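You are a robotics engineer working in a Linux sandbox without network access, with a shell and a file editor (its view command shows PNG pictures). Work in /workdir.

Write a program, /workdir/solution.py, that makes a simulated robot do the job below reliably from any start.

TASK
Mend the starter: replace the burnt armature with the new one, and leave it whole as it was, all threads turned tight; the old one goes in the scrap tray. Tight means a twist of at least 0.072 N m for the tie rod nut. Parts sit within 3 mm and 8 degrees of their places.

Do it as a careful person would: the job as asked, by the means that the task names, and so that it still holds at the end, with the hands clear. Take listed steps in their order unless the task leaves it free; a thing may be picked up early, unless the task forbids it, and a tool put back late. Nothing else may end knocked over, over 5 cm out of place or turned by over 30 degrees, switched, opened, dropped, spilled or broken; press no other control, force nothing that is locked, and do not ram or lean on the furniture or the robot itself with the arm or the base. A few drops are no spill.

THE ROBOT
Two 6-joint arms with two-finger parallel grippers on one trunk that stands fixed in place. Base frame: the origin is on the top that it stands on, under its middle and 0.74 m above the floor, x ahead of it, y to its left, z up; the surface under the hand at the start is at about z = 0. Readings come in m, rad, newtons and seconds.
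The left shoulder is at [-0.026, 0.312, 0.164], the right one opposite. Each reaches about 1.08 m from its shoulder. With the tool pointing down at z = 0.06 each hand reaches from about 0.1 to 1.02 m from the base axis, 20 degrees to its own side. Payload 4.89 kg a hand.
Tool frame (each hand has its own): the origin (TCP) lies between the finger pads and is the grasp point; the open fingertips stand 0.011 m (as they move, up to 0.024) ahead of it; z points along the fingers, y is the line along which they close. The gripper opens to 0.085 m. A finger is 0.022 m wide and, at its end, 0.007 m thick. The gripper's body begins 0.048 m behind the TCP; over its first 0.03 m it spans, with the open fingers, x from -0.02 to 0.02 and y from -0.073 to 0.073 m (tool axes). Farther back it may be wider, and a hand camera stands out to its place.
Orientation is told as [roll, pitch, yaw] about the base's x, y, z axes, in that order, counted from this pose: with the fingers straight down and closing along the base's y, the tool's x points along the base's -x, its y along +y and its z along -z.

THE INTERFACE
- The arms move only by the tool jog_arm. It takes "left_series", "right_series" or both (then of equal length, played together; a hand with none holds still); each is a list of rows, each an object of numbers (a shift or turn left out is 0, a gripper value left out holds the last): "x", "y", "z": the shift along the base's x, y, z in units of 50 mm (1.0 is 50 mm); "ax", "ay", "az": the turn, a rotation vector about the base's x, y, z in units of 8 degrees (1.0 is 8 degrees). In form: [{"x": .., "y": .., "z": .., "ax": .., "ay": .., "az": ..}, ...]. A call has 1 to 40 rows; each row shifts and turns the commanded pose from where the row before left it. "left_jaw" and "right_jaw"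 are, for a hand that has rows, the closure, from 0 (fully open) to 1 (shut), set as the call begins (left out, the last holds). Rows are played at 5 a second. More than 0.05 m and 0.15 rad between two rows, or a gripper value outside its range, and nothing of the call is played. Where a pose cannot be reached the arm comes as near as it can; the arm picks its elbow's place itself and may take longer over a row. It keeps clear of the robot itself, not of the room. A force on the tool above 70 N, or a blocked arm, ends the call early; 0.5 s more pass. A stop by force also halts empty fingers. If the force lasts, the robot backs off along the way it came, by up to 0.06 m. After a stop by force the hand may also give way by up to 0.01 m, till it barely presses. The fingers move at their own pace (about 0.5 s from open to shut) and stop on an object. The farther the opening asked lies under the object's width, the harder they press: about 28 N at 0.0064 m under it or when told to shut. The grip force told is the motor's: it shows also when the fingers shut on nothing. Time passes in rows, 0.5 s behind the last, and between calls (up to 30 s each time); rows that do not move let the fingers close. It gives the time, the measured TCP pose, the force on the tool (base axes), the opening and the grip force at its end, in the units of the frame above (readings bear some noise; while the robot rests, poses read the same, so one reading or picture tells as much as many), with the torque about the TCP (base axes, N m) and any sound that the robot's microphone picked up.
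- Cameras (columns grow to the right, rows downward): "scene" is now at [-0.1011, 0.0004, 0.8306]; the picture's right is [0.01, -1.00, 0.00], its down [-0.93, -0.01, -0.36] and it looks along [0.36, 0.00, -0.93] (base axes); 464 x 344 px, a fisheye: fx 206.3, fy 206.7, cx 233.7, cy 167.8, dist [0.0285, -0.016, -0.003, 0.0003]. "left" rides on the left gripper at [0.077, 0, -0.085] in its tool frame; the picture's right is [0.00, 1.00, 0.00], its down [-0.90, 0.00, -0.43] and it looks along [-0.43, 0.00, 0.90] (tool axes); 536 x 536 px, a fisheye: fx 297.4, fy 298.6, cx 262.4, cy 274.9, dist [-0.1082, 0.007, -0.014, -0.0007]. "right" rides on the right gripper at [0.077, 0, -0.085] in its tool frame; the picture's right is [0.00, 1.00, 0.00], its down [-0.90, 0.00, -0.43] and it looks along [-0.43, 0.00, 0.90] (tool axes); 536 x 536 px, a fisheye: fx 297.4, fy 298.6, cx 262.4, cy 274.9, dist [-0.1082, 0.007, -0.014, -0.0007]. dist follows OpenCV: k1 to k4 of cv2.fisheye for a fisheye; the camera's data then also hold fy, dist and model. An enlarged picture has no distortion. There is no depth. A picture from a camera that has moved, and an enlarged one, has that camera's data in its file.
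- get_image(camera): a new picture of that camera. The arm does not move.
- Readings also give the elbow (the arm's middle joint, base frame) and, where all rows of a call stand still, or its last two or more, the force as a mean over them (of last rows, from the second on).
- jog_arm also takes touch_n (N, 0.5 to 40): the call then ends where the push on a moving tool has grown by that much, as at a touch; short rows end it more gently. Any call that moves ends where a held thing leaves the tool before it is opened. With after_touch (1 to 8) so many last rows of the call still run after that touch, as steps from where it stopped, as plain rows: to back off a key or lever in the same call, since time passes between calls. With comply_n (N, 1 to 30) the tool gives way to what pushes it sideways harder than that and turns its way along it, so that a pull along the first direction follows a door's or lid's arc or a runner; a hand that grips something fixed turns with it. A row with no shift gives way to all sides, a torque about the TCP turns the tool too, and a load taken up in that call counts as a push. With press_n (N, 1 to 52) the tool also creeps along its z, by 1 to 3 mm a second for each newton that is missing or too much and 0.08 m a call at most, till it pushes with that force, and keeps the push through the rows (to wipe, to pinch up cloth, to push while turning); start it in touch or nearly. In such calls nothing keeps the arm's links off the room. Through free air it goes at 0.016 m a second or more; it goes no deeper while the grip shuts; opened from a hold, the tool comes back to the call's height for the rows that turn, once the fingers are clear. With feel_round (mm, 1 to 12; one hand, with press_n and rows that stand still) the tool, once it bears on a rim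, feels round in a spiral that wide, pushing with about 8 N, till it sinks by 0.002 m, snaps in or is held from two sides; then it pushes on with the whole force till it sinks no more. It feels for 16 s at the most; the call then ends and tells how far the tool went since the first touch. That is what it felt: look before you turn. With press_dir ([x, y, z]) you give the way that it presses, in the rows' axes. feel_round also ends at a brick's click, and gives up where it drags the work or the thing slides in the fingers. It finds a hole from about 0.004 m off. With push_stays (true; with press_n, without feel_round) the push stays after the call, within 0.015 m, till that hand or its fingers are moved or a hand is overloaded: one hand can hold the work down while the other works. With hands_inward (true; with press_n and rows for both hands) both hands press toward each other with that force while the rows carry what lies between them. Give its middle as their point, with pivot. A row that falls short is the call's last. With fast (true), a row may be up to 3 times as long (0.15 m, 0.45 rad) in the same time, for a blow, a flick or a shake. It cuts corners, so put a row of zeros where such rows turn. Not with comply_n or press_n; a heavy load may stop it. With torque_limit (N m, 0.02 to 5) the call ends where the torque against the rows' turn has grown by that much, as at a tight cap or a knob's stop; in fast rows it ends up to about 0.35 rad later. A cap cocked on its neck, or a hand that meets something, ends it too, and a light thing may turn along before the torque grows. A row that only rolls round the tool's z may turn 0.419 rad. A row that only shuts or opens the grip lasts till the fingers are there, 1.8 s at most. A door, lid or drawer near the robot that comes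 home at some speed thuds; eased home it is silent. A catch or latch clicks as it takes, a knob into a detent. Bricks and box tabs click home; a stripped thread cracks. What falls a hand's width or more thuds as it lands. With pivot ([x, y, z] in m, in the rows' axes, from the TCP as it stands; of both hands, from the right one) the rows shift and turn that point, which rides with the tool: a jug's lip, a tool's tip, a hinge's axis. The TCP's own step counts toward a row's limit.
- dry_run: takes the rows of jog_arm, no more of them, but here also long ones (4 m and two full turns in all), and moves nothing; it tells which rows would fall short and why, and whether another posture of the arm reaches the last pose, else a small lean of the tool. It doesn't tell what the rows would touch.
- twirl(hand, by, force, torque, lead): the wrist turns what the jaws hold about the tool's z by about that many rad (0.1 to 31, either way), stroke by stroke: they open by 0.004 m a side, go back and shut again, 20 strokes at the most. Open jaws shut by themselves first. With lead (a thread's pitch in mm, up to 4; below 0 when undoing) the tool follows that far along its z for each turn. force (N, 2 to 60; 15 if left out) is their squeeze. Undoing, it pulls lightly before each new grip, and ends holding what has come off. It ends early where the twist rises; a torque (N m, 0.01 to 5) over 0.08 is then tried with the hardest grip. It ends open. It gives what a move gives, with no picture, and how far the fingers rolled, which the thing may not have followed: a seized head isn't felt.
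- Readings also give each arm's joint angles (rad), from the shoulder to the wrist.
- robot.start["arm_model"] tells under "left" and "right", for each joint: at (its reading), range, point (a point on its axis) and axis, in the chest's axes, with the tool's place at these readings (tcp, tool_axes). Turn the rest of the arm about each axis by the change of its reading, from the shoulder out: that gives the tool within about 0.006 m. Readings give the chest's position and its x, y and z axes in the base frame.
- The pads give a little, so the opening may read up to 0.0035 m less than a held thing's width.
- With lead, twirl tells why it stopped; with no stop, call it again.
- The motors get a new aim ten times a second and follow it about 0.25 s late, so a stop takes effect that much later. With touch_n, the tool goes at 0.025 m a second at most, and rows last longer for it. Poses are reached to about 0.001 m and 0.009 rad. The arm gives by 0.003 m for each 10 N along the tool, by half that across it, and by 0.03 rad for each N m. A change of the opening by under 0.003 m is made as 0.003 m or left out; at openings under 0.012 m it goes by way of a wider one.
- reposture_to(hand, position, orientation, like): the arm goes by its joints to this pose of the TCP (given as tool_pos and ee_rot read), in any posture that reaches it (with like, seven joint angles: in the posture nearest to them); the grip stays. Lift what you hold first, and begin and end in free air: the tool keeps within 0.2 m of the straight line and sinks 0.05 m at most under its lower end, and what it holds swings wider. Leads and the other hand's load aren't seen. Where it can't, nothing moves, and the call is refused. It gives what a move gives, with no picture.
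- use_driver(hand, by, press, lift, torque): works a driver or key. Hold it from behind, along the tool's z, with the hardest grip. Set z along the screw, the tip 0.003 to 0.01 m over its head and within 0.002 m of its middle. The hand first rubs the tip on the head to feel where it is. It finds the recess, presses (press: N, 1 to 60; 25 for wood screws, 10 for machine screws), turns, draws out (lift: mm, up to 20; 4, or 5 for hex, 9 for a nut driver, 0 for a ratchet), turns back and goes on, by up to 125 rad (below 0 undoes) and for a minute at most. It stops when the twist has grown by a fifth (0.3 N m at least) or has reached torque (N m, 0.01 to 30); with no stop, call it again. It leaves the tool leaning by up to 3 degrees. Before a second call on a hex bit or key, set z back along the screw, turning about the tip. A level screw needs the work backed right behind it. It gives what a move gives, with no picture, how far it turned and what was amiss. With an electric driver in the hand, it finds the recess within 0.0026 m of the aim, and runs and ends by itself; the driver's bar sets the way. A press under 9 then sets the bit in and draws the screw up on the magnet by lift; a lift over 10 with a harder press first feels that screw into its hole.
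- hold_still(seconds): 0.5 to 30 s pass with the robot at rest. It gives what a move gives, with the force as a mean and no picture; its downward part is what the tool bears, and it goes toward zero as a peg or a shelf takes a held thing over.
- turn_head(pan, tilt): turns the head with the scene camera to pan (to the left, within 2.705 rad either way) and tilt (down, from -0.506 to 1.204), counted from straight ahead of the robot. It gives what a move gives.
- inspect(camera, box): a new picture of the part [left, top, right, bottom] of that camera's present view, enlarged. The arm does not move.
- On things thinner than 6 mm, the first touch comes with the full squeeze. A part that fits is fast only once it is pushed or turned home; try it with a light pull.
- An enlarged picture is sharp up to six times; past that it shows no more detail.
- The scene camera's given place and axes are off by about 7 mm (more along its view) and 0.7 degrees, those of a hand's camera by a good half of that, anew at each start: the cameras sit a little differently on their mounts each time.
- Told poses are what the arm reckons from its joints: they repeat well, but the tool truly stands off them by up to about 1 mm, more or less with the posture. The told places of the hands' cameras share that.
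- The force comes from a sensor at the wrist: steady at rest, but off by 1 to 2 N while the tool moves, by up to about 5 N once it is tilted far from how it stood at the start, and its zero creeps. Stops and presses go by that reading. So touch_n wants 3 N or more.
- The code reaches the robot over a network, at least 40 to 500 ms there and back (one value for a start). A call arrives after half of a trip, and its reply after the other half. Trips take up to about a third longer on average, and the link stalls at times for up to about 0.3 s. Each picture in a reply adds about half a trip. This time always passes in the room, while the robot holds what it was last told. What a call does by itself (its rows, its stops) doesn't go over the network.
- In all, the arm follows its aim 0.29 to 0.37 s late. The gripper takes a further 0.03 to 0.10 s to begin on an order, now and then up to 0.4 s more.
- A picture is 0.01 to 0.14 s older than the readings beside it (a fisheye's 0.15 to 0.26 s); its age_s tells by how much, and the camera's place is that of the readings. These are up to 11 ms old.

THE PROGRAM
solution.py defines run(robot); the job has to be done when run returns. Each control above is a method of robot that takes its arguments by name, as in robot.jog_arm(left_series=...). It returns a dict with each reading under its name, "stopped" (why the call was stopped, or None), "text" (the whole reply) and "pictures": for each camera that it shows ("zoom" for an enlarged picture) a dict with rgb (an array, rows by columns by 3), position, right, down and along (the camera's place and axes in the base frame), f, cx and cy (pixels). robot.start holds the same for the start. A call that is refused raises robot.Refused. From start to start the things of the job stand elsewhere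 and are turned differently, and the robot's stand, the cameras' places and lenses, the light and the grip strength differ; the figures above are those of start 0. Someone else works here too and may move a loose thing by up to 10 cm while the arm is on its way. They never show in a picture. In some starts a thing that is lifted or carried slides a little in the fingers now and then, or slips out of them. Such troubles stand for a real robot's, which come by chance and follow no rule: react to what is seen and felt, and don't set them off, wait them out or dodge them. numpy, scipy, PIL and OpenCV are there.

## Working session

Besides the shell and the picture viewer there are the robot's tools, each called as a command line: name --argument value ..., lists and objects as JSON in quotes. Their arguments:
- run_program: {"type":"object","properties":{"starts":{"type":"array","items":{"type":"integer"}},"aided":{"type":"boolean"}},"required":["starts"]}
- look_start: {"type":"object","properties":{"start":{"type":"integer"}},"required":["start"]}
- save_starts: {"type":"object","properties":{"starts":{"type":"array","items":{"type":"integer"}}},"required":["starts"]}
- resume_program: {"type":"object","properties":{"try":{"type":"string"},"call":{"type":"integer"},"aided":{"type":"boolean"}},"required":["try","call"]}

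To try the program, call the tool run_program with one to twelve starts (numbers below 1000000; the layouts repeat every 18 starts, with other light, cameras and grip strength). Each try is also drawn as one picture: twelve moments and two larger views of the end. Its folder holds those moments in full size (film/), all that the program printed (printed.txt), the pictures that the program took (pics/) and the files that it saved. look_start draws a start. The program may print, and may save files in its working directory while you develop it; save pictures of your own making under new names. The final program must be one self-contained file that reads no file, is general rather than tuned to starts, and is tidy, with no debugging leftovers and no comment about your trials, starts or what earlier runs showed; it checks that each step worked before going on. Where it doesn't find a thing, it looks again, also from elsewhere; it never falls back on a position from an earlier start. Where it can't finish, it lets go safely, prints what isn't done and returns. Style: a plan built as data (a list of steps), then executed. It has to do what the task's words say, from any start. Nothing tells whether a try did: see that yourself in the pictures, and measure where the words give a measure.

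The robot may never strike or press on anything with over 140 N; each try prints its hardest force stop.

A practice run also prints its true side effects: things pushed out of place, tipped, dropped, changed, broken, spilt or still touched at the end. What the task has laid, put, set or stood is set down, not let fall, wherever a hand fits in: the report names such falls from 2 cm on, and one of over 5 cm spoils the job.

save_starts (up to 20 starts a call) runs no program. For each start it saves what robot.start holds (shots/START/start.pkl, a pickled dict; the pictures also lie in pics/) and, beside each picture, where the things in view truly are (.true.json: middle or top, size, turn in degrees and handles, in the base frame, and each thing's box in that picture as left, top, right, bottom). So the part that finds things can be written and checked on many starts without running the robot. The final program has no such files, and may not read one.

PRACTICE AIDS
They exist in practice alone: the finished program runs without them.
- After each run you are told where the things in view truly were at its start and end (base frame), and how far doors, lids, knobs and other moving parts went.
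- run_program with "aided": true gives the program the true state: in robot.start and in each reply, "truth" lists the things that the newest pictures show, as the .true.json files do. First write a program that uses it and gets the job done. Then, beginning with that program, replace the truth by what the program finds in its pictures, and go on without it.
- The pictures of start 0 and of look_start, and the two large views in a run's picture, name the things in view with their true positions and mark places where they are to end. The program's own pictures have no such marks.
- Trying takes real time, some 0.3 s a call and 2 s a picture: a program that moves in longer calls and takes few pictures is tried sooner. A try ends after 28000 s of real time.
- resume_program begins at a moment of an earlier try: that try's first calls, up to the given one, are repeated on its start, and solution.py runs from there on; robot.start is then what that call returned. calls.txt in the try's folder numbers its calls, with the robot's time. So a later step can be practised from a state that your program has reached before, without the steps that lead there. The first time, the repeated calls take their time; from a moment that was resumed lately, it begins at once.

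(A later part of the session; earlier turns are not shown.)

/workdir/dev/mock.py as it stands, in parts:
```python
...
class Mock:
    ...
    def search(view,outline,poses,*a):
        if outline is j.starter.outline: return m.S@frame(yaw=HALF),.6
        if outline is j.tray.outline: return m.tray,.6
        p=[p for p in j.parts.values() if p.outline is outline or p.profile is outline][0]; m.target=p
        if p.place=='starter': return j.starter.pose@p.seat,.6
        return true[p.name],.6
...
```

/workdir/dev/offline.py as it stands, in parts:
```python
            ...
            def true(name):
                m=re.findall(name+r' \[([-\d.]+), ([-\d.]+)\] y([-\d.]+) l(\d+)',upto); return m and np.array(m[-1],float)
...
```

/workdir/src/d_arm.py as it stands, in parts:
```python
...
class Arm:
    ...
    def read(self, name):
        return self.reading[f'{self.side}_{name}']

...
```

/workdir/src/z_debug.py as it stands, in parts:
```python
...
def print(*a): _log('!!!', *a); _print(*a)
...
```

run_program --starts '[47,52,53,44,41,40,45,36]' --aided false

```text
start 47: the program ran to its end; ended at 1964 s after 776 calls; force stops 0; side effects: none; picture: runs/022_start47/film.png
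truly, at the start (base frame, m): new armature middle [0.173, -0.151, 0.054], turned -172.0 degrees; brush plate middle [0.255, -0.385, 0.099], turned -90.0 degrees; end cover middle [0.255, -0.385, 0.118], turned -90.0 degrees; tie rod nut middle [0.255, -0.346, 0.134], turned -90.0 degrees; tie rod nut middle [0.255, -0.424, 0.134], turned -90.0 degrees; scrap top [0.294, -0.564, 0.004], turned -75.0 degrees; starter motor leaflet middle [0.544, -0.383, 0.133], turned -86.0 degrees; mainshaft leaflet middle [0.559, 0.2, 0.133], turned -90.0 degrees; thrust collar middle [0.36, -0.035, 0.022], turned -90.0 degrees; thrust collar middle [0.36, 0.027, 0.022], turned -90.0 degrees; starter case middle [0.255, -0.385, 0.071], turned -90.0 degrees; scrap tray middle [0.294, -0.564, 0.02], turned -75.0 degrees; bronze bush middle [0.355, 0.088, 0.02], turned -90.0 degrees; armature stand middle [0.34, -0.19, 0.015], turned -90.0 degrees; black gear middle [0.277, -0.015, 0.019], turned -90.0 degrees; small splined gear middle [0.27, 0.08, 0.019], turned -90.0 degrees
truly, at the end (base frame, m): new armature middle [0.255, -0.385, 0.067], turned 144.0 degrees; brush plate middle [0.255, -0.385, 0.099], turned -91.0 degrees; end cover middle [0.255, -0.384, 0.118], turned -91.0 degrees; tie rod nut middle [0.255, -0.424, 0.134], turned 11.0 degrees; burnt armature middle [0.292, -0.551, 0.024], turned 1.0 degrees; scrap top [0.294, -0.564, 0.004], turned -75.0 degrees; gearbox mainshaft middle [0.265, 0.2, 0.104], turned -90.0 degrees; mainshaft leaflet middle [0.559, 0.2, 0.133], turned -90.0 degrees; bronze bush middle [0.355, 0.088, 0.02], turned -90.0 degrees; small splined gear middle [0.27, 0.08, 0.019], turned -90.0 degrees; thrust collar middle [0.36, 0.027, 0.022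], turned -90.0 degrees; double sliding gear middle [0.27, 0.32, 0.029], turned -90.0 degrees; thrust collar middle [0.36, -0.035, 0.022], turned -90.0 degrees; black gear middle [0.277, -0.015, 0.019], turned -90.0 degrees; seal sleeve middle [0.18, 0.075, 0.017], turned -90.0 degrees; shaft nut middle [0.18, -0.005, 0.018], turned -90.0 degrees
run_down: the left arm was stopped: stopped in row 5 (left hand): the held thing left the tool; the commanded pose is now the measured one
run_down: the fingers met something on their way to the first nut
The starter is mended and the burnt armature is in the scrap tray.

start 52: the program ran to its end; ended at 1133 s after 531 calls; force stops 0; side effects: none; picture: runs/022_start52/film.png
truly, at the start (base frame, m): new armature middle [0.307, -0.309, 0.054], turned -8.0 degrees; brush plate middle [0.305, -0.435, 0.099], turned -90.0 degrees; end cover middle [0.305, -0.435, 0.118], turned -90.0 degrees; tie rod nut middle [0.305, -0.396, 0.134], turned -90.0 degrees; tie rod nut middle [0.305, -0.474, 0.134], turned -90.0 degrees; scrap top [0.318, -0.61, 0.004], turned -98.0 degrees; mainshaft leaflet middle [0.609, 0.15, 0.133], turned -90.0 degrees; thrust collar middle [0.41, -0.023, 0.022], turned -90.0 degrees; thrust collar middle [0.41, -0.085, 0.022], turned -90.0 degrees; bronze bush middle [0.405, 0.038, 0.02], turned -90.0 degrees; scrap tray middle [0.318, -0.61, 0.02], turned -98.0 degrees; black gear middle [0.327, -0.065, 0.019], turned -90.0 degrees; small splined gear middle [0.32, 0.03, 0.019], turned -90.0 degrees; gearbox mainshaft middle [0.315, 0.15, 0.104], turned -90.0 degrees; starter case middle [0.305, -0.435, 0.071], turned -90.0 degrees; armature stand middle [0.39,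 -0.24, 0.015], turned -90.0 degrees
truly, at the end (base frame, m): new armature middle [0.305, -0.434, 0.067], turned -53.0 degrees; brush plate middle [0.16, -0.361, 0.006], turned -30.0 degrees; end cover middle [0.216, -0.191, 0.014], turned 27.0 degrees; tie rod nut middle [0.335, -0.177, 0.006], turned -160.0 degrees; burnt armature middle [0.316, -0.592, 0.023], turned 149.0 degrees; scrap top [0.318, -0.611, 0.004], turned -98.0 degrees; gearbox mainshaft middle [0.315, 0.15, 0.104], turned -90.0 degrees; double sliding gear middle [0.32, 0.27, 0.029], turned -90.0 degrees; bronze bush middle [0.405, 0.038, 0.02], turned -90.0 degrees; small splined gear middle [0.32, 0.03, 0.019], turned -90.0 degrees; mainshaft leaflet middle [0.609, 0.15, 0.133], turned -90.0 degrees; thrust collar middle [0.41, -0.023, 0.022], turned -90.0 degrees; seal sleeve middle [0.23, 0.025, 0.017], turned -90.0 degrees; black gear middle [0.327, -0.065, 0.019], turned -90.0 degrees; large golden gear middle [0.327, 0.365, 0.019], turned -90.0 degrees; thrust collar middle [0.41, -0.085, 0.022], turned -90.0 degrees
remove: the brush plate has left the jaws
remove: the brush plate has left the jaws
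remove: the right arm was stopped: stopped in row 10 (right hand): the held thing left the tool; the commanded pose is now the measured one
fit: the jaws missed the brush plate
fit: the right arm fell short
fit: the jaws missed the brush plate
fit: the right arm fell short
fit: the brush plate is no longer there
fit: the right arm has no room to take the brush plate
fit: the left arm has no room to take the brush plate
fit: the right arm has no room to take the brush plate
Not done: fit brush plate; fit end cover; run_down first nut; run_down second nut; tighten first nut; tighten second nut; withdraw

start 53: the program ran to its end; ended at 1739 s after 679 calls; force stops 0; side effects: none; picture: runs/022_start53/film.png
truly, at the start (base frame, m): new armature middle [0.381, -0.259, 0.054], turned 172.0 degrees; brush plate middle [0.255, -0.235, 0.099], turned -90.0 degrees; end cover middle [0.255, -0.235, 0.118], turned -90.0 degrees; tie rod nut middle [0.255, -0.196, 0.134], turned -90.0 degrees; tie rod nut middle [0.255, -0.274, 0.134], turned -90.0 degrees; scrap top [0.352, -0.401, 0.004], turned -88.0 degrees; scrap tray middle [0.352, -0.401, 0.02], turned -88.0 degrees; starter case middle [0.255, -0.235, 0.071], turned -90.0 degrees; armature stand middle [0.34, -0.04, 0.015], turned -90.0 degrees; starter motor leaflet middle [0.56, -0.245, 0.133], turned -87.0 degrees; thrust collar middle [0.36, 0.115, 0.022], turned -90.0 degrees; black gear middle [0.277, 0.135, 0.019], turned -90.0 degrees; thrust collar middle [0.36, 0.177, 0.022], turned -90.0 degrees; bronze bush middle [0.355, 0.238, 0.02], turned -90.0 degrees; shaft nut middle [0.18, 0.145, 0.018], turned -90.0 degrees
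truly, at the end (base frame, m): new armature middle [0.255, -0.235, 0.067], turned 126.0 degrees; brush plate middle [0.254, -0.235, 0.099], turned -90.0 degrees; end cover middle [0.254, -0.235, 0.118], turned -91.0 degrees; tie rod nut middle [0.255, -0.196, 0.134], turned -154.0 degrees; tie rod nut middle [0.254, -0.274, 0.134], turned -61.0 degrees; burnt armature middle [0.359, -0.395, 0.023], turned 160.0 degrees; scrap top [0.352, -0.402, 0.004], turned -88.0 degrees; thrust collar middle [0.36, 0.177, 0.022], turned -90.0 degrees; thrust collar middle [0.36, 0.115, 0.022], turned -90.0 degrees; black gear middle [0.277, 0.135, 0.019], turned -90.0 degrees; bronze bush middle [0.355, 0.238, 0.02], turned -90.0 degrees; small splined gear middle [0.27, 0.23, 0.019], turned -90.0 degrees; shaft nut middle [0.18, 0.145, 0.018], turned -90.0 degrees; gearbox mainshaft middle [0.265, 0.35, 0.104], turned -90.0 degrees; seal sleeve middle [0.18, 0.225, 0.017], turned -90.0 degrees; mainshaft leaflet middle [0.559, 0.35, 0.133], turned -90.0 degrees
remove: the brush plate has left the jaws
The starter is mended and the burnt armature is in the scrap tray.

start 44: the program ran to its end; ended at 1710 s after 832 calls; force stops 0; side effects: none; picture: runs/022_start44/film.png
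truly, at the start (base frame, m): new armature middle [0.335, -0.145, 0.02], turned 87.0 degrees; brush plate middle [0.355, -0.285, 0.099], turned -90.0 degrees; end cover middle [0.355, -0.285, 0.118], turned -90.0 degrees; tie rod nut middle [0.355, -0.246, 0.134], turned -90.0 degrees; tie rod nut middle [0.355, -0.324, 0.134], turned -90.0 degrees; scrap top [0.373, -0.483, 0.004], turned -90.0 degrees; armature stand middle [0.432, -0.07, 0.015], turned -83.0 degrees; scrap tray middle [0.373, -0.483, 0.02], turned -90.0 degrees; thrust collar middle [0.46, 0.065, 0.022], turned -90.0 degrees; black gear middle [0.377, 0.085, 0.019], turned -90.0 degrees; starter case middle [0.355, -0.285, 0.071], turned -90.0 degrees; shaft nut middle [0.28, 0.095, 0.018], turned -90.0 degrees; thrust collar middle [0.46, 0.127, 0.022], turned -90.0 degrees; starter motor leaflet middle [0.629, -0.219, 0.133], turned -90.0 degrees; small splined gear middle [0.37, 0.18, 0.019], turned -90.0 degrees; bronze bush middle [0.455, 0.188, 0.02], turned -90.0 degrees
truly, at the end (base frame, m): new armature middle [0.251, -0.204, 0.054], turned -171.0 degrees; brush plate middle [0.167, -0.118, 0.006], turned -65.0 degrees; end cover middle [0.192, -0.209, 0.014], turned -73.0 degrees; tie rod nut middle [0.251, -0.275, 0.006], turned -124.0 degrees; tie rod nut middle [0.372, -0.047, 0.006], turned -43.0 degrees; burnt armature middle [0.369, -0.475, 0.024], turned 30.0 degrees; scrap top [0.373, -0.483, 0.004], turned -90.0 degrees; small splined gear middle [0.37, 0.18, 0.019], turned -90.0 degrees; black gear middle [0.377, 0.085, 0.019], turned -90.0 degrees; seal sleeve middle [0.28, 0.175, 0.017], turned -90.0 degrees; gearbox mainshaft middle [0.365, 0.3, 0.104], turned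 -90.0 degrees; shaft nut middle [0.28, 0.095, 0.018], turned -90.0 degrees; thrust collar middle [0.46, 0.127, 0.022], turned -90.0 degrees; bronze bush middle [0.455, 0.188, 0.02], turned -90.0 degrees; thrust collar middle [0.46, 0.065, 0.022], turned -90.0 degrees
fit: the new armature does not go home
fit: the new armature is not to be seen
fit: the new armature is not to be seen
fit: the new armature is not to be seen
fit: the new armature is not to be seen
fit: the new armature is not to be seen
fit: the new armature is not to be seen
fit: the new armature is not to be seen
Not done: fit new armature; fit brush plate; fit end cover; run_down first nut; run_down second nut; tighten first nut; tighten second nut; withdraw

start 41: the program ran to its end; ended at 1694 s after 729 calls; force stops 0; side effects: none; picture: runs/022_start41/film.png
truly, at the start (base frame, m): new armature middle [0.464, -0.311, 0.054], turned 141.0 degrees; brush plate middle [0.355, -0.385, 0.099], turned -90.0 degrees; end cover middle [0.355, -0.385, 0.118], turned -90.0 degrees; tie rod nut middle [0.355, -0.346, 0.134], turned -90.0 degrees; tie rod nut middle [0.355, -0.424, 0.134], turned -90.0 degrees; scrap top [0.35, -0.57, 0.004], turned -93.0 degrees; thrust collar middle [0.46, -0.035, 0.022], turned -90.0 degrees; thrust collar middle [0.46, 0.027, 0.022], turned -90.0 degrees; black gear middle [0.377, -0.015, 0.019], turned -90.0 degrees; bronze bush middle [0.455, 0.088, 0.02], turned -90.0 degrees; armature stand middle [0.44, -0.19, 0.015], turned -90.0 degrees; small splined gear middle [0.37, 0.08, 0.019], turned -90.0 degrees; shaft nut middle [0.28, -0.005, 0.018], turned -90.0 degrees; seal sleeve middle [0.28, 0.075, 0.017], turned -90.0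 degrees; gearbox mainshaft middle [0.365, 0.2, 0.104], turned -90.0 degrees; mainshaft leaflet middle [0.659, 0.2, 0.133], turned -90.0 degrees
truly, at the end (base frame, m): new armature middle [0.355, -0.384, 0.067], turned 53.0 degrees; brush plate middle [0.354, -0.384, 0.099], turned -90.0 degrees; end cover middle [0.354, -0.384, 0.118], turned -90.0 degrees; tie rod nut middle [0.354, -0.345, 0.134], turned -26.0 degrees; tie rod nut middle [0.354, -0.423, 0.134], turned -176.0 degrees; burnt armature middle [0.348, -0.556, 0.024], turned 26.0 degrees; scrap top [0.35, -0.571, 0.004], turned -93.0 degrees; gearbox mainshaft middle [0.365, 0.2, 0.104], turned -90.0 degrees; small splined gear middle [0.37, 0.08, 0.019], turned -90.0 degrees; seal sleeve middle [0.28, 0.075, 0.017], turned -90.0 degrees; bronze bush middle [0.455, 0.088, 0.02], turned -90.0 degrees; double sliding gear middle [0.37, 0.32, 0.029], turned -90.0 degrees; thrust collar middle [0.46, 0.027, 0.022], turned -90.0 degrees; black gear middle [0.377, -0.015, 0.019], turned -90.0 degrees; shaft nut middle [0.28, -0.005, 0.018], turned -90.0 degrees; thrust collar middle [0.46, -0.035, 0.022], turned -90.0 degrees
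The starter is mended and the burnt armature is in the scrap tray.

start 40: the program ran to its end; ended at 1602 s after 721 calls; force stops 0; side effects: none; picture: runs/022_start40/film.png
truly, at the start (base frame, m): new armature middle [0.323, -0.213, 0.06], turned -139.0 degrees; brush plate middle [0.255, -0.385, 0.099], turned -90.0 degrees; end cover middle [0.255, -0.385, 0.118], turned -90.0 degrees; tie rod nut middle [0.255, -0.346, 0.134], turned -90.0 degrees; tie rod nut middle [0.255, -0.424, 0.134], turned -90.0 degrees; scrap top [0.278, -0.573, 0.004], turned -79.0 degrees; thrust collar middle [0.36, -0.035, 0.022], turned -90.0 degrees; thrust collar middle [0.36, 0.027, 0.022], turned -90.0 degrees; black gear middle [0.277, -0.015, 0.019], turned -90.0 degrees; bronze bush middle [0.355, 0.088, 0.02], turned -90.0 degrees; starter case middle [0.255, -0.385, 0.071], turned -90.0 degrees; small splined gear middle [0.27, 0.08, 0.019], turned -90.0 degrees; armature stand middle [0.338, -0.215, 0.015], turned -85.0 degrees; scrap tray middle [0.278, -0.573, 0.02], turned -79.0 degrees; shaft nut middle [0.18, -0.005, 0.018], turned -90.0 degrees; starter motor leaflet middle [0.524, -0.307, 0.133], turned -92.0 degrees
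truly, at the end (base frame, m): new armature middle [0.254, -0.385, 0.067], turned 172.0 degrees; brush plate middle [0.254, -0.385, 0.099], turned -90.0 degrees; end cover middle [0.255, -0.384, 0.12], turned -90.0 degrees; tie rod nut middle [0.254, -0.345, 0.134], turned 159.0 degrees; tie rod nut middle [0.213, -0.31, 0.006], turned -75.0 degrees; burnt armature middle [0.286, -0.563, 0.024], turned -17.0 degrees; scrap top [0.278, -0.574, 0.004], turned -79.0 degrees; gearbox mainshaft middle [0.265, 0.2, 0.104], turned -90.0 degrees; mainshaft leaflet middle [0.559, 0.2, 0.133], turned -90.0 degrees; bronze bush middle [0.355, 0.088, 0.02], turned -90.0 degrees; small splined gear middle [0.27, 0.08, 0.019], turned -90.0 degrees; thrust collar middle [0.36, 0.027, 0.022], turned -90.0 degrees; double sliding gear middle [0.27, 0.32, 0.029], turned -90.0 degrees; thrust collar middle [0.36, -0.035, 0.022], turned -90.0 degrees; black gear middle [0.277, -0.015, 0.019], turned -90.0 degrees; seal sleeve middle [0.18, 0.075, 0.017], turned -90.0 degrees
run_down: the left arm was stopped: stopped in row 5 (left hand): the held thing left the tool; the commanded pose is now the measured one
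run_down: the fingers met something on their way to the second nut
run_down: the fingers met something on their way to the second nut
run_down: the fingers met something on their way to the second nut
run_down: the fingers met something on their way to the second nut
run_down: the fingers met something on their way to the second nut
run_down: the fingers met something on their way to the second nut
run_down: the fingers met something on their way to the second nut
Not done: run_down second nut; tighten first nut; tighten second nut; withdraw

start 45: the program ran to its end; ended at 1691 s after 740 calls; force stops 0; side effects: none; picture: runs/022_start45/film.png
truly, at the start (base frame, m): new armature middle [0.423, -0.25, 0.054], turned -19.0 degrees; brush plate middle [0.305, -0.285, 0.099], turned -90.0 degrees; end cover middle [0.305, -0.285, 0.118], turned -90.0 degrees; tie rod nut middle [0.305, -0.246, 0.134], turned -90.0 degrees; tie rod nut middle [0.305, -0.324, 0.134], turned -90.0 degrees; scrap top [0.279, -0.461, 0.004], turned -94.0 degrees; starter motor leaflet middle [0.584, -0.228, 0.133], turned -89.0 degrees; starter case middle [0.305, -0.285, 0.071], turned -90.0 degrees; armature stand middle [0.39, -0.09, 0.015], turned -90.0 degrees; thrust collar middle [0.41, 0.065, 0.022], turned -90.0 degrees; black gear middle [0.327, 0.085, 0.019], turned -90.0 degrees; thrust collar middle [0.41, 0.127, 0.022], turned -90.0 degrees; scrap tray middle [0.279, -0.461, 0.02], turned -94.0 degrees; shaft nut middle [0.23, 0.095, 0.018], turned -90.0 degrees; bronze bush middle [0.405, 0.188, 0.02], turned -90.0 degrees; small splined gear middle [0.32, 0.18, 0.019], turned -90.0 degrees
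truly, at the end (base frame, m): new armature middle [0.305, -0.284, 0.067], turned -65.0 degrees; brush plate middle [0.305, -0.284, 0.099], turned -92.0 degrees; end cover middle [0.305, -0.284, 0.118], turned -91.0 degrees; tie rod nut middle [0.305, -0.245, 0.134], turned 157.0 degrees; tie rod nut middle [0.304, -0.323, 0.134], turned -52.0 degrees; burnt armature middle [0.275, -0.45, 0.024], turned 25.0 degrees; scrap top [0.279, -0.462, 0.004], turned -94.0 degrees; thrust collar middle [0.41, 0.127, 0.022], turned -90.0 degrees; small splined gear middle [0.32, 0.18, 0.019], turned -90.0 degrees; bronze bush middle [0.405, 0.188, 0.02], turned -90.0 degrees; black gear middle [0.327, 0.085, 0.019], turned -90.0 degrees; thrust collar middle [0.41, 0.065, 0.022], turned -90.0 degrees; gearbox mainshaft middle [0.316, 0.297, 0.104], turned -94.0 degrees; seal sleeve middle [0.23, 0.175, 0.017], turned -90.0 degrees; shaft nut middle [0.23, 0.095, 0.018], turned -90.0 degrees; mainshaft leaflet middle [0.609, 0.3, 0.133], turned -90.0 degrees
The starter is mended and the burnt armature is in the scrap tray.

start 36: the program ran to its end; ended at 1595 s after 745 calls; force stops 0; side effects: none; picture: runs/022_start36/film.png
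truly, at the start (base frame, m): new armature middle [0.255, -0.289, 0.054], turned 7.0 degrees; brush plate middle [0.355, -0.235, 0.099], turned -90.0 degrees; end cover middle [0.355, -0.235, 0.118], turned -90.0 degrees; tie rod nut middle [0.355, -0.196, 0.134], turned -90.0 degrees; tie rod nut middle [0.355, -0.274, 0.134], turned -90.0 degrees; scrap top [0.384, -0.428, 0.004], turned -91.0 degrees; scrap tray middle [0.384, -0.428, 0.02], turned -91.0 degrees; starter case middle [0.355, -0.235, 0.071], turned -90.0 degrees; armature stand middle [0.44, -0.04, 0.015], turned -90.0 degrees; thrust collar middle [0.46, 0.115, 0.022], turned -90.0 degrees; black gear middle [0.377, 0.135, 0.019], turned -90.0 degrees; shaft nut middle [0.28, 0.145, 0.018], turned -90.0 degrees; thrust collar middle [0.46, 0.177, 0.022], turned -90.0 degrees; small splined gear middle [0.37, 0.23, 0.019], turned -90.0 degrees; bronze bush middle [0.455, 0.238, 0.02], turned -90.0 degrees; starter motor leaflet middle [0.646, -0.264, 0.133], turned -94.0 degrees
truly, at the end (base frame, m): new armature middle [0.355, -0.234, 0.067], turned -80.0 degrees; brush plate middle [0.355, -0.235, 0.099], turned -91.0 degrees; end cover middle [0.354, -0.234, 0.118], turned -91.0 degrees; tie rod nut middle [0.355, -0.195, 0.134], turned 140.0 degrees; tie rod nut middle [0.354, -0.273, 0.134], turned -114.0 degrees; burnt armature middle [0.39, -0.417, 0.024], turned -15.0 degrees; scrap top [0.384, -0.429, 0.004], turned -91.0 degrees; black gear middle [0.377, 0.135, 0.019], turned -90.0 degrees; shaft nut middle [0.28, 0.145, 0.018], turned -90.0 degrees; small splined gear middle [0.37, 0.23, 0.019], turned -90.0 degrees; thrust collar middle [0.46, 0.177, 0.022], turned -90.0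 degrees; thrust collar middle [0.46, 0.115, 0.022], turned -90.0 degrees; seal sleeve middle [0.28, 0.225, 0.017], turned -90.0 degrees; bronze bush middle [0.455, 0.238, 0.02], turned -90.0 degrees; gearbox mainshaft middle [0.365, 0.35, 0.104], turned -90.0 degrees; armature stand middle [0.44, -0.04, 0.015], turned -90.0 degrees
The starter is mended and the burnt armature is in the scrap tray.
```

```bash
cd /workdir; cat dev/brief.py; grep -n '!!!\|=== STEP' runs/022_start52/log.txt; grep -l "gearbox mainshaft" shots/{1,9}/pics/*.true.json; python3 - <<'EOF'
import json,glob
for k in range(18):
    for f in glob.glob(f'/workdir/shots/{k}/pics/*.true.json'):
        for t in json.load(open(f))['things']:
            if t['name']=='gearbox mainshaft': print(k,f[-22:],t['centre'],t['yaw'])
EOF
```

```text
# compact story of a run: steps, troubles, grasps, adopted poses, true poses after releases
import sys,re
run=sys.argv[1]; pat=sys.argv[2] if len(sys.argv)>2 else '.'
L=open(f'/workdir/runs/{run}/log.txt').read().split('\n'); on=False; out=[]; n=0; part=''
for l in L:
    if l.startswith('=== STEP'):
        on=bool(re.search(pat,l)); m=re.search(r"\['(.*)'\]",l); part=m[1] if m else ''
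        if on: out.append('\n'+l[9:].replace("'",''))
    if l.startswith('#'): n=int(l.split()[0][1:])
    if not on: continue
    key='tie rod nut' if 'nut' in part else part
    m=re.search(r'\[([-\d.]+) ([-\d.]+) ([-\d.]+) y([-\d.]+) l([\d.]+)\]',l)
    if l.startswith('!!!'): out.append('!'+l.split(': ',1)[-1][:40].replace('the ','')+'\n  ')
    elif 'PROBE' in l: out.append(l[:22])
    elif l.startswith('   refine '+part) and part: out.append('e%d(%.0f %.0f %.0f y%.0f l%.0f)'%(n,*map(float,m.groups())))
    elif 'jaws<grasp' in l: out.append('G(l%.0f w%.1f)'%(float(m[5]),1e3*float(re.search(r' w(\S+)',l)[1])))
    elif 'jaws<release' in l: out.append('REL(z%.0f l%.0f)'%(float(m[3]),float(m[5])))
    elif 'twirl' in l and '#' in l: out.append('tw')
    elif 'TRUE' in l and part:
        for t in re.findall(key+r' \[([-\d.]+), ([-\d.]+)\] y([-\d.]+) l(\d+) z([-\d.]+)',l):
            s='T(%.0f %.0f y%.0f l%s z%.0f)'%(1e3*float(t[0]),1e3*float(t[1]),float(t[2]),t[3],1e3*float(t[4]))
            if out[-1].startswith('T('): out.pop()
            out.append(s)
print(run,' '.join(out))
1:=== STEP survey []
50:=== STEP remove ['first nut']
116:=== STEP remove ['second nut']
176:=== STEP remove ['end cover']
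210:=== STEP remove ['brush plate']
225:!!! remove: the brush plate has left the jaws
276:!!! remove: the brush plate has left the jaws
326:!!! remove: the right arm was stopped: stopped in row 10 (right hand): the held thing left the tool; the commanded pose is now the measured one
349:=== STEP scrap ['burnt armature']
393:=== STEP fit ['new armature']
449:=== STEP fit ['brush plate']
479:!!! fit: the jaws missed the brush plate
483:!!! fit: the right arm fell short
534:!!! fit: the jaws missed the brush plate
538:!!! fit: the right arm fell short
581:!!! fit: the brush plate is no longer there
639:!!! fit: the right arm has no room to take the brush plate
679:!!! fit: the left arm has no room to take the brush plate
705:!!! fit: the right arm has no room to take the brush plate
712:!!! Not done: fit brush plate; fit end cover; run_down first nut; run_down second nut; tighten first nut; tighten second nut; withdraw
16 cs/000_scene.true.json [0.315, 0.15, 0.104] -90.0
16 cs/000_right.true.json [0.315, 0.15, 0.104] -90.0
16 ics/000_left.true.json [0.315, 0.15, 0.104] -90.0
```

```bash
cd /workdir && awk '/STEP remove .*brush/,/STEP scrap/' runs/022_start52/log.txt | grep -v 'picture<\|hold_still sec' | cut -c1-230
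```

```text
=== STEP remove ['brush plate']
#193 t603 travel<look<bare_site jog_arm series=4 [173.6 -95.2 186.0 y48.1 l0.4] F[-0.6, -0.4, -0.8] Mz0.03 w0.0724 g0.0
#197 t609 travel<look<examine jog_arm series=19 [305.1 -513.1 186.1 y-90.5 l0.3] F[0.0, -0.2, -0.5] Mz0.01 w0.0724 g0.0
   search starter r8 [306.3 -434.0 0.0 y89.5 l0.0] score 0.80 cpu 0.4
   refine starter [305.5 -433.7 0.0 y89.5 l0.0]  
#201 t612 travel<sight<take jog_arm series=2,ht_jaw=0.106 [305.0 -433.5 180.9 y-90.5 l0.5] F[-0.4, -1.0, -0.5] Mz0.03 w0.0763 g0.0
#202 t613 travel<sight<take jog_arm series=1 [305.8 -434.2 153.0 y-90.5 l0.1] F[-0.8, 0.0, 0.1] Mz0.03 w0.0763 g0.1
#204 t614 line_up<straddle<take jog_arm series=1 [305.6 -434.1 153.0 y-90.5 l0.1] F[-0.4, -0.4, 0.0] Mz0.02 w0.0763 g0.0
#205 t617 straddle<take<set_aside jog_arm series=12,ouch_n=5 [305.7 -433.9 118.0 y-90.5 l0.1] F[-0.1, -0.1, -0.5] Mz0.03 w0.0763 g0.0
#206 t619 jaws<grasp<take<set_aside jog_arm series=3,ht_jaw=0.406 [305.5 -433.5 117.9 y-90.5 l0.1] F[-2.5, -2.2, -0.1] Mz0.0 w0.0557 g19.6
#207 t622 grasp<take<set_aside jog_arm series=17,ouch_n=6.0 [305.6 -433.7 162.0 y-90.5 l0.1] F[-0.3, -0.5, -0.7] Mz0.04 w0.0508 g0.0 STOP stopped in row 12 (right hand): the held thing left the tool; the commanded pose is now the 
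!!! remove: the brush plate has left the jaws
#208 t623 recover hold_still econds=1 [305.5 -433.6 162.1 y-90.5 l0.2] F[-0.1, -0.8, -0.8] Mz0.04 w0.0508 g0.0
#209 t625 jaws<recover jog_arm series=3,ht_jaw=0.285 [305.5 -433.6 162.1 y-90.5 l0.2] F[-0.4, -0.7, -0.8] Mz0.03 w0.0607 g0.2
#210 t626 recover jog_arm series=2 [305.6 -433.5 181.0 y-90.5 l0.1] F[-0.5, -0.4, -1.1] Mz0.03 w0.0607 g0.1
#212 t628 travel<look<hunt jog_arm series=7 [362.7 -490.1 269.3 y-44.9 l0.1] F[-0.4, -0.3, -0.9] Mz0.02 w0.0607 g0.0
   search brush plate r70 [315.6 -432.4 0.0 y104.5 l0.0] score 0.36 cpu 5.2
   search brush plate r1 [314.9 -432.4 0.0 y104.5 l0.0] score 0.33 cpu 0.0
   search brush plate r70 [309.8 -429.5 12.0 y61.7 l180.0] score 0.36 cpu 2.7
   search brush plate r1 [309.8 -429.5 9.0 y61.7 l180.0] score 0.34 cpu 0.0
   search brush plate r50 [305.5 -433.7 93.0 y87.4 l0.0] score 0.77 cpu 2.7
   search brush plate r1 [305.5 -433.7 96.0 y89.4 l0.0] score 0.84 cpu 0.0
   search brush plate r50 [305.5 -433.7 105.0 y61.7 l180.0] score 0.80 cpu 1.5
   search brush plate r1 [305.5 -433.7 105.0 y65.7 l180.0] score 0.73 cpu 0.0
   search brush plate r50 [305.5 -433.7 102.0 y87.4 l0.0] score 0.75 cpu 2.6
   search brush plate r1 [305.5 -433.7 99.0 y89.4 l0.0] score 0.83 cpu 0.0
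   search brush plate r50 [305.5 -433.7 114.0 y70.2 l180.0] score 0.69 cpu 1.6
   search brush plate r1 [305.5 -433.7 111.0 y74.3 l180.0] score 0.64 cpu 0.0
   search brush plate r50 [305.5 -435.2 110.0 y87.4 l0.0] score 0.49 cpu 2.7
   search brush plate r1 [306.2 -435.2 107.0 y91.5 l0.0] score 0.40 cpu 0.0
   search brush plate r50 [305.5 -435.2 122.0 y44.5 l180.0] score 0.45 cpu 1.6
   search brush plate r1 [305.5 -435.2 119.0 y40.4 l180.0] score 0.38 cpu 0.0
#216 t652 travel<look<examine jog_arm series=3 [361.0 -491.5 185.8 y-45.4 l0.2] F[-0.7, -0.9, -1.2] Mz0.03 w0.0607 g0.1
   search brush plate r8 [305.5 -433.7 99.0 y89.4 l0.0] score 0.81 cpu 0.3
   search brush plate r1 [305.5 -433.7 96.0 y89.4 l0.0] score 0.91 cpu 0.0
   search brush plate r8 [305.5 -433.7 111.0 y74.4 l180.0] score 0.61 cpu 0.2
   search brush plate r1 [305.5 -433.7 108.0 y78.5 l180.0] score 0.66 cpu 0.0
   search brush plate r8 [304.5 -435.7 106.0 y86.4 l0.0] score 0.40 cpu 0.3
   search brush plate r1 [305.2 -436.4 106.0 y84.4 l0.0] score 0.36 cpu 0.0
   search brush plate r8 [303.5 -433.7 118.0 y110.4 l180.0] score 0.35 cpu 0.2
   search brush plate r1 [303.5 -433.7 115.0 y106.3 l180.0] score 0.32 cpu 0.0
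   refine brush plate [305.6 -433.8 96.0 y89.1 l0.0]  
   search brush plate r8 [305.6 -433.8 96.0 y89.1 l0.0] score 0.90 cpu 0.2
   refine brush plate [305.6 -433.8 96.0 y89.1 l0.0]  
#223 t659 travel<sight<take jog_arm series=7,ht_jaw=0.106 [306.5 -433.6 180.6 y-91.1 l0.3] F[-0.2, -0.5, -1.3] Mz0.03 w0.0768 g0.1
#224 t660 travel<sight<take jog_arm series=1 [305.2 -434.2 156.4 y-91.1 l0.0] F[-1.0, -0.2, -0.8] Mz0.04 w0.0768 g0.0
   search brush plate r2 [305.6 -433.1 95.0 y89.1 l0.0] score 0.80 cpu 0.2
   refine brush plate [305.5 -433.8 93.8 y89.1 l0.0]  
#228 t662 line_up<straddle<take jog_arm series=1 [305.0 -434.3 154.4 y-91.1 l0.0] F[-1.1, -0.6, -0.4] Mz0.03 w0.0768 g0.1
#229 t663 line_up<straddle<take jog_arm series=1 [305.7 -433.5 154.4 y-91.1 l0.0] F[-0.7, -0.2, 0.0] Mz0.04 w0.0768 g0.1
#230 t666 straddle<take<set_aside jog_arm series=12,ouch_n=5 [305.7 -433.4 117.8 y-91.1 l0.1] F[-0.7, 0.0, 0.0] Mz0.0 w0.0768 g0.1
#231 t667 line_up<straddle<take jog_arm series=1 [305.2 -434.2 118.9 y-91.1 l0.0] F[-0.5, -0.2, -0.1] Mz0.01 w0.0768 g0.0
#232 t669 jaws<grasp<take<set_aside jog_arm series=3,ht_jaw=0.406 [305.2 -434.2 118.8 y-91.1 l0.0] F[-0.8, -0.6, -0.3] Mz0.02 w0.0557 g19.1
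#233 t671 grasp<take<set_aside jog_arm series=16,ouch_n=6.0 [304.9 -433.8 156.6 y-91.1 l0.1] F[-1.0, -0.3, -0.7] Mz0.01 w0.0493 g0.0 STOP stopped in row 10 (right hand): the held thing left the tool; the commanded pose is now the 
!!! remove: the brush plate has left the jaws
#234 t673 recover hold_still econds=1 [305.0 -433.8 156.7 y-91.1 l0.0] F[-1.0, -0.3, -1.1] Mz0.01 w0.0493 g0.1
#235 t674 jaws<recover jog_arm series=3,ht_jaw=0.302 [305.0 -433.8 156.7 y-91.1 l0.0] F[-0.7, -0.6, -1.1] Mz0.01 w0.0592 g0.0
#236 t676 recover jog_arm series=3 [304.7 -433.8 181.0 y-91.1 l0.0] F[-0.2, -0.6, -1.3] Mz0.02 w0.0592 g0.2
#238 t678 travel<look<hunt jog_arm series=7 [361.7 -490.0 269.7 y-44.9 l0.1] F[-1.0, -0.1, -0.5] Mz0.04 w0.0592 g0.0
   search brush plate r70 [295.0 -432.0 0.0 y82.7 l0.0] score 0.36 cpu 5.1
   search brush plate r1 [295.7 -432.0 0.0 y84.8 l0.0] score 0.33 cpu 0.0
   search brush plate r70 [310.7 -429.1 12.0 y129.8 l180.0] score 0.38 cpu 2.8
   search brush plate r1 [310.7 -429.1 9.0 y133.9 l180.0] score 0.36 cpu 0.0
   search brush plate r50 [305.5 -433.7 93.0 y95.6 l0.0] score 0.76 cpu 2.7
   search brush plate r1 [306.2 -433.7 96.0 y95.6 l0.0] score 0.82 cpu 0.0
   search brush plate r50 [305.5 -433.7 105.0 y117.0 l180.0] score 0.79 cpu 1.4
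   search brush plate r1 [305.5 -433.7 105.0 y119.0 l180.0] score 0.72 cpu 0.0
   search brush plate r50 [305.5 -433.7 102.0 y95.6 l0.0] score 0.74 cpu 2.6
   search brush plate r1 [306.2 -433.7 99.0 y95.6 l0.0] score 0.79 cpu 0.0
   search brush plate r50 [305.5 -433.7 114.0 y61.3 l180.0] score 0.67 cpu 1.5
   search brush plate r1 [306.2 -433.7 111.0 y65.4 l180.0] score 0.62 cpu 0.0
   search brush plate r50 [305.5 -435.2 110.0 y95.6 l0.0] score 0.49 cpu 2.6
   search brush plate r1 [306.2 -434.5 107.0 y95.6 l0.0] score 0.40 cpu 0.0
   search brush plate r50 [305.5 -435.2 122.0 y44.1 l180.0] score 0.44 cpu 1.5
   search brush plate r1 [306.2 -435.2 119.0 y48.2 l180.0] score 0.39 cpu 0.0
#242 t702 travel<look<examine jog_arm series=3 [367.7 -484.3 186.3 y-39.5 l0.1] F[-0.6, -0.3, -0.5] Mz0.04 w0.0592 g0.0
   search brush plate r8 [306.2 -433.7 99.0 y95.6 l0.0] score 0.78 cpu 0.3
   search brush plate r1 [305.5 -433.7 96.0 y95.6 l0.0] score 0.89 cpu 0.0
   search brush plate r8 [306.2 -433.7 111.0 y131.6 l180.0] score 0.59 cpu 0.2
   search brush plate r1 [305.5 -433.7 108.0 y135.7 l180.0] score 0.66 cpu 0.0
   search brush plate r8 [307.2 -434.7 106.0 y95.6 l0.0] score 0.39 cpu 0.3
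   search brush plate r1 [306.5 -434.7 103.0 y95.6 l0.0] score 0.37 cpu 0.0
   search brush plate r8 [304.2 -435.7 118.0 y53.6 l180.0] score 0.34 cpu 0.2
   search brush plate r1 [304.2 -435.7 121.0 y49.5 l180.0] score 0.32 cpu 0.0
   refine brush plate [305.8 -433.7 96.0 y94.9 l0.0]  
   search brush plate r8 [305.8 -433.7 96.0 y94.9 l0.0] score 0.90 cpu 0.2
   refine brush plate [305.8 -433.6 96.0 y94.9 l0.0]  
#249 t708 travel<sight<take jog_arm series=7,ht_jaw=0.106 [306.3 -434.3 180.3 y-85.1 l0.1] F[-0.2, -0.4, -0.2] Mz0.02 w0.0759 g0.0
#250 t709 travel<sight<take jog_arm series=1 [306.3 -433.3 156.9 y-85.1 l0.2] F[-0.7, -1.1, 0.0] Mz0.03 w0.0759 g0.1
   search brush plate r2 [305.8 -432.9 95.0 y94.9 l0.0] score 0.82 cpu 0.2
   refine brush plate [305.9 -433.7 93.8 y95.0 l0.0]  
#254 t712 line_up<straddle<take jog_arm series=1 [305.7 -433.6 153.3 y-85.1 l0.1] F[-0.6, -0.5, -0.1] Mz0.04 w0.0759 g0.1
#255 t715 straddle<take<set_aside jog_arm series=12,ouch_n=5 [305.9 -433.8 119.0 y-85.1 l0.1] F[-0.4, -0.6, -0.1] Mz0.02 w0.0759 g0.0
#256 t716 jaws<grasp<take<set_aside jog_arm series=3,ht_jaw=0.406 [305.5 -433.8 119.1 y-85.1 l0.2] F[-1.1, -0.8, 0.2] Mz0.01 w0.0557 g19.5
#257 t720 grasp<take<set_aside jog_arm series=16,ouch_n=6.0 [305.6 -433.9 181.6 y-85.1 l0.3] F[-0.7, -0.5, -1.3] Mz0.02 w0.0557 g19.1
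#260 t723 travel<look<bare_site jog_arm series=18 [239.9 -264.7 184.0 y-18.4 l0.1] F[0.0, -0.5, -0.2] Mz0.02 w0.0493 g0.0 STOP stopped in row 10 (right hand): the held thing left the tool; the commanded pose is now the measured on
!!! remove: the right arm was stopped: stopped in row 10 (right hand): the held thing left the tool; the commanded pose is now the measured one
#261 t725 recover hold_still econds=1 [240.0 -264.7 184.1 y-18.4 l0.1] F[0.3, -0.6, -0.2] Mz0.02 w0.0493 g0.1
#262 t726 jaws<recover jog_arm series=3,ht_jaw=0.302 [240.0 -264.7 184.0 y-18.5 l0.1] F[-0.1, -0.7, -0.4] Mz0.01 w0.0592 g0.1
#263 t727 recover jog_arm series=1 [240.0 -264.7 184.0 y-18.5 l0.1] F[0.3, -0.8, -0.3] Mz0.02 w0.0592 g0.0
#265 t729 travel<look<hunt jog_arm series=3 [319.6 -264.9 270.2 y0.1 l0.1] F[-1.1, -0.7, -0.8] Mz0.02 w0.0592 g0.0
   search brush plate r70 [234.2 -319.1 0.0 y-179.1 l0.0] score 0.51 cpu 4.7
   search brush plate r1 [234.2 -319.1 3.0 y178.9 l0.0] score 0.55 cpu 0.0
   search brush plate r70 [234.2 -319.1 12.0 y138.1 l180.0] score 0.76 cpu 2.4
   search brush plate r1 [234.9 -318.4 15.0 y136.0 l180.0] score 0.80 cpu 0.0
#269 t739 travel<look<examine jog_arm series=3 [315.3 -317.1 185.8 y1.0 l0.3] F[-0.4, 0.0, -0.7] Mz0.04 w0.0592 g0.0
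   search brush plate r8 [234.9 -319.4 6.0 y109.0 l0.0] score 0.57 cpu 0.3
   search brush plate r1 [234.9 -319.4 3.0 y109.0 l0.0] score 0.58 cpu 0.0
   search brush plate r8 [234.9 -319.4 18.0 y154.0 l180.0] score 0.85 cpu 0.2
   search brush plate r1 [234.2 -319.4 15.0 y156.1 l180.0] score 0.90 cpu 0.0
   search brush plate r8 [235.9 -323.4 13.0 y103.0 l0.0] score 0.43 cpu 0.3
   search brush plate r1 [235.9 -323.4 10.0 y103.0 l0.0] score 0.39 cpu 0.0
   search brush plate r8 [234.9 -320.4 25.0 y160.0 l180.0] score 0.62 cpu 0.2
   search brush plate r1 [234.9 -320.4 22.0 y158.0 l180.0] score 0.59 cpu 0.0
   refine brush plate [234.1 -319.5 15.0 y156.1 l180.0]  
=== STEP scrap ['burnt armature']
```

```bash
cd /workdir && cat dev/drops.py; python3 - <<'EOF'
import glob,re,collections
H=collections.Counter(); D=collections.Counter()
for f in sorted(glob.glob('runs/*/log.txt')):
    run=f.split('/')[1]
    if int(run[:3])<8: continue
    L=open(f).read().split('\n'); part=None; held=False; out=[]
    for l in L:
        if l.startswith('=== STEP'):
            m=re.search(r"\['(.*)'\]",l); part=m[1] if m else None; step=l.split()[2]
        if not l.startswith('#') or not part: continue
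        t=float(l.split()[1][1:])
        key=part.split()[-1]
        if 'jaws<grasp' in l:
            g=float(re.search(r' g([\d.]+)',l)[1]); w=float(re.search(r' w([\d.]+)',l)[1]); held=g>2; t0=t; H[key,'n']+=held
        elif held and 'jaws<release' in l: held=False; H[key,'t']+=t-t0
        elif held and re.search(r' g0\.\d',l):
            held=False; H[key,'t']+=t-t0; D[key]+=1
            out.append('%s/%s g%.0f w%.1f +%.0fs %s'%(step,key,g,w*1e3,t-t0,l.split()[2].split('<')[0]+'<'+(l.split()[2].split('<')+[''])[1]))
    if out: print(run,'; '.join(out))
print(H,D)
EOF
```

```text
# every natural drop: part, height of the part before, and how it came to rest
import sys,re,glob,collections
C=collections.defaultdict(list); N=0
for f in sorted(glob.glob('/workdir/runs/0[1-9]*/log.txt')):
    if len(sys.argv)>1 and not any(a in f for a in sys.argv[1:]): continue
    L=open(f).read().split('\n'); part=''; N+=1
    for i,l in enumerate(L):
        if l.startswith('=== STEP'): m=re.search(r"\['(.*)'\]",l); part=m[1] if m else ''
        if l.startswith('#') and 'left the tool' in l and part:
            key='tie rod nut' if 'nut' in part else part
            hand=[float(v) for v in re.search(r'\[([-\d.]+) ([-\d.]+) ([-\d.]+) y',l).groups()]
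            T=[]
            for k in L[i+1:i+70]:
                if 'jaws<grasp' in k or 'jaws<take' in k or k.startswith('=== STEP'): break
                T+=re.findall(key+r' \[([-\d.]+), ([-\d.]+)\] y[-\d.]+ l(\d+) z([-\d.]+)',k)
            T=[t for t in T if not('nut' in key and t[3]=='0.128' and t[2]=='0' and len(T)>1)]
            t=T[-1] if T else None
            C[key].append('%s:h%.0f'%(f.split('/')[3].replace('_start','/')[1:],hand[2])+(' d%.0f l%s z%.0f'%(((1e3*float(t[0])-hand[0])**2+(1e3*float(t[1])-hand[1])**2)**.5,t[2],1e3*float(t[3])) if t else ' ?'))
print(N,'runs')
for k,v in C.items(): print(k,len(v),'; '.join(v))
017_start13 fit/armature g17 w22.0 +3s grasp<take
017_start2 remove/cover g18 w58.0 +11s descend<put_down; remove/plate g18 w55.5 +1s grasp<take
017_start6 run_down/nut g43 w12.1 +7s jaws<recover
018_start0 upset2/nut g27 w6.7 +4s jaws<recover; upset1/nut g28 w14.0 +4s jaws<recover; run_down/nut g23 w0.0 +4s jaws<recover
018_start12 remove/nut g30 w12.1 +12s jaws<recover
018_start4 fit/armature g31 w22.1 +333s descend<put_down
018_start5 remove/cover g18 w58.1 +15s descend<put_down; run_down/nut g30 w12.2 +10s jaws<recover; run_down/nut g23 w0.0 +3s jaws<recover
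018_start7 remove/plate g20 w55.6 +18s descend<put_down; run_down/nut g41 w13.7 +3s jaws<recover
018_start8 fit/cover g3 w55.6 +4s jaws<recover; fit/cover g2 w55.6 +4s jaws<recover; fit/cover g2 w55.6 +3s jaws<recover; fit/cover g2 w55.6 +3s jaws<recover; fit/cover g2 w55.6 +4s jaws<recover; fit/cover g3 w55.6 +3s jaws<recover; fit/cover g3 w55.6 +3s jaws<recover; fit/cover g3 w55.6 +4s jaws<recover
019_start13 remove/plate g20 w55.6 +13s descend<put_down; fit/cover g20 w58.0 +9s grasp<take; fit/cover g20 w55.6 +8s jaws<recover
019_start2 remove/plate g18 w55.5 +8s travel<descend; fit/plate g18 w55.5 +5s grasp<take; run_down/nut g31 w14.0 +26s jaws<recover
019_start3 remove/nut g25 w12.0 +11s jaws<recover; fit/cover g19 w58.0 +6s jaws<recover
020_start1 upset/plate g27 w0.0 +4s jaws<recover
020_start14 upset/plate g15 w0.0 +4s jaws<recover
022_start40 run_down/nut g38 w12.0 +13s jaws<recover
022_start47 run_down/nut g26 w12.0 +15s jaws<recover
022_start52 remove/plate g20 w55.7 +3s grasp<take; remove/plate g19 w55.7 +2s grasp<take; remove/plate g20 w55.7 +7s travel<look; fit/plate g29 w43.1 +4s jaws<recover; fit/plate g32 w43.1 +4s jaws<recover
022_start53 remove/plate g23 w55.7 +17s descend<put_downTraceback (most recent call last):
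  File "<stdin>", line 5, in <module>
ValueError: invalid literal for int() with base 10: 'tmp'
```

```bash
cd /workdir && cat > dev/dropstat.py <<'EOF'
import glob,re,collections,sys
H=collections.Counter(); D=collections.Counter()
for f in sorted(glob.glob('/workdir/runs/0*/log.txt')):
    run=f.split('/')[3]
    if int(run[:3])<int(sys.argv[1]): continue
    L=open(f).read().split('\n'); part=None; held=False; out=[]; gs=collections.defaultdict(list)
    for l in L:
        if l.startswith('=== STEP'):
            m=re.search(r"\['(.*)'\]",l); part=m[1] if m else None; step=l.split()[2]
        if not l.startswith('#') or not part or step.startswith('upset'): continue
        t=float(l.split()[1][1:])
        key=part.split()[-1]
        m=re.search(r' g([\d.]+)',l)
        if not m: continue
        if re.search(r'jaws<(grasp|take)',l):
            g=float(m[1]); w=float(re.search(r' w([\d.]+)',l)[1]); held=g>5 and w>.004; t0=t; H[key,'n']+=held; gs[key].append(g)
        elif held and 'jaws<re' in l: held=False; H[key,'t']+=t-t0
        elif held and 'left the tool' in l:
            held=False; H[key,'t']+=t-t0; D[key]+=1
            out.append('%s/%s g%.0f +%.0fs %s'%(step[:3],key,g,t-t0,l.split()[2].split('<')[0]))
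    print(run,{k:round(sum(v)/len(v)) for k,v in gs.items() if k in('plate','cover')},'; '.join(out),'HOLD',sum('HOLD' in l for l in L))
print(H,D)
EOF
python3 dev/dropstat.py 10
```

```text
011_start0 {}  HOLD 0
011_start1 {}  HOLD 0
012_start0 {'cover': 27, 'plate': 28} fit/plate g28 +7s take HOLD 0
012_start11 {'cover': 21, 'plate': 21} fit/plate g21 +14s travel HOLD 0
012_start16 {'cover': 41, 'plate': 41}  HOLD 0
012_start8 {'cover': 22, 'plate': 22}  HOLD 0
016_start10 {'cover': 21, 'plate': 21}  HOLD 0
016_start15 {'cover': 31, 'plate': 30} rem/nut g31 +12s travel; rem/cover g31 +13s set_aside; fit/cover g31 +2s take HOLD 0
016_start18 {'cover': 39, 'plate': 40} rem/nut g39 +15s travel HOLD 0
016_start22 {'cover': 32, 'plate': 32} rem/cover g32 +20s set_aside; rem/plate g32 +14s travel; fit/plate g32 +6s take HOLD 0
016_start23 {'cover': 42, 'plate': 42} fit/plate g42 +7s take HOLD 0
016_start26 {'cover': 27, 'plate': 28} fit/armature g28 +13s take HOLD 0
016_start29 {'cover': 26, 'plate': 26}  HOLD 0
016_start34 {'cover': 43, 'plate': 43}  HOLD 0
017_start1 {'cover': 18, 'plate': 19}  HOLD 3
017_start13 {'cover': 20, 'plate': 13} fit/armature g17 +3s grasp HOLD 2
017_start14 {'cover': 20, 'plate': 15}  HOLD 0
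017_start17 {'cover': 18, 'plate': 18}  HOLD 2
017_start2 {'cover': 18, 'plate': 18} rem/cover g18 +11s descend; rem/plate g18 +1s grasp HOLD 1
017_start3 {'cover': 19, 'plate': 19}  HOLD 1
017_start6 {'cover': 17, 'plate': 17} run/nut g43 +3s grasp HOLD 0
017_start9 {'cover': 19, 'plate': 18}  HOLD 6
018_start0 {'cover': 18, 'plate': 18}  HOLD 2
018_start12 {'cover': 18, 'plate': 17} rem/nut g30 +9s travel HOLD 0
018_start4 {'cover': 19, 'plate': 19} fit/armature g31 +333s descend HOLD 2
018_start5 {'cover': 18, 'plate': 18} rem/cover g18 +15s descend; run/nut g30 +6s grasp HOLD 1
018_start7 {'cover': 20, 'plate': 20} rem/plate g20 +18s descend HOLD 2
018_start8 {'cover': 5, 'plate': 14}  HOLD 0
019_start10 {'cover': 20, 'plate': 12}  HOLD 2
019_start13 {'cover': 20, 'plate': 15} rem/plate g20 +13s descend; fit/cover g20 +9s grasp; fit/cover g20 +5s grasp HOLD 3
019_start16 {}  HOLD 0
019_start2 {'cover': 24, 'plate': 18} rem/plate g18 +8s travel; fit/plate g18 +5s grasp; run/nut g31 +23s travel HOLD 1
019_start3 {'cover': 19, 'plate': 19} rem/nut g25 +8s travel HOLD 1
019_start7 {'cover': 20, 'plate': 20}  HOLD 0
020_start1 {'cover': 21, 'plate': 25}  HOLD 1
020_start11 {'cover': 21}  HOLD 1
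020_start14 {'cover': 20, 'plate': 21}  HOLD 1
020_start15 {'cover': 18, 'plate': 18}  HOLD 0
020_start16 {'cover': 24, 'plate': 23}  HOLD 0
020_start17 {'cover': 18, 'plate': 28}  HOLD 1
021_start17 {}  HOLD 0
022_start36 {'cover': 19, 'plate': 20}  HOLD 0
022_start40 {'cover': 18, 'plate': 18} run/nut g38 +10s travel HOLD 3
022_start41 {'cover': 25, 'plate': 20}  HOLD 0
022_start44 {'cover': 21, 'plate': 22}  HOLD 2
022_start45 {'cover': 19, 'plate': 19}  HOLD 0
022_start47 {'cover': 18, 'plate': 18} run/nut g26 +11s travel HOLD 1
022_start52 {'cover': 18, 'plate': 24} rem/plate g20 +3s grasp; rem/plate g19 +2s grasp; rem/plate g20 +7s travel HOLD 1
022_start53 {'cover': 30, 'plate': 23} rem/plate g23 +17s descend HOLD 2
Counter({('armature', 't'): 5628.0, ('nut', 't'): 4559.0, ('cover', 't'): 3061.0, ('plate', 't'): 2529.0, ('nut', 'n'): 176, ('armature', 'n'): 106, ('cover', 'n'): 96, ('plate', 'n'): 96}) Counter({'plate': 14, 'nut': 9, 'cover': 7, 'armature': 3})
```

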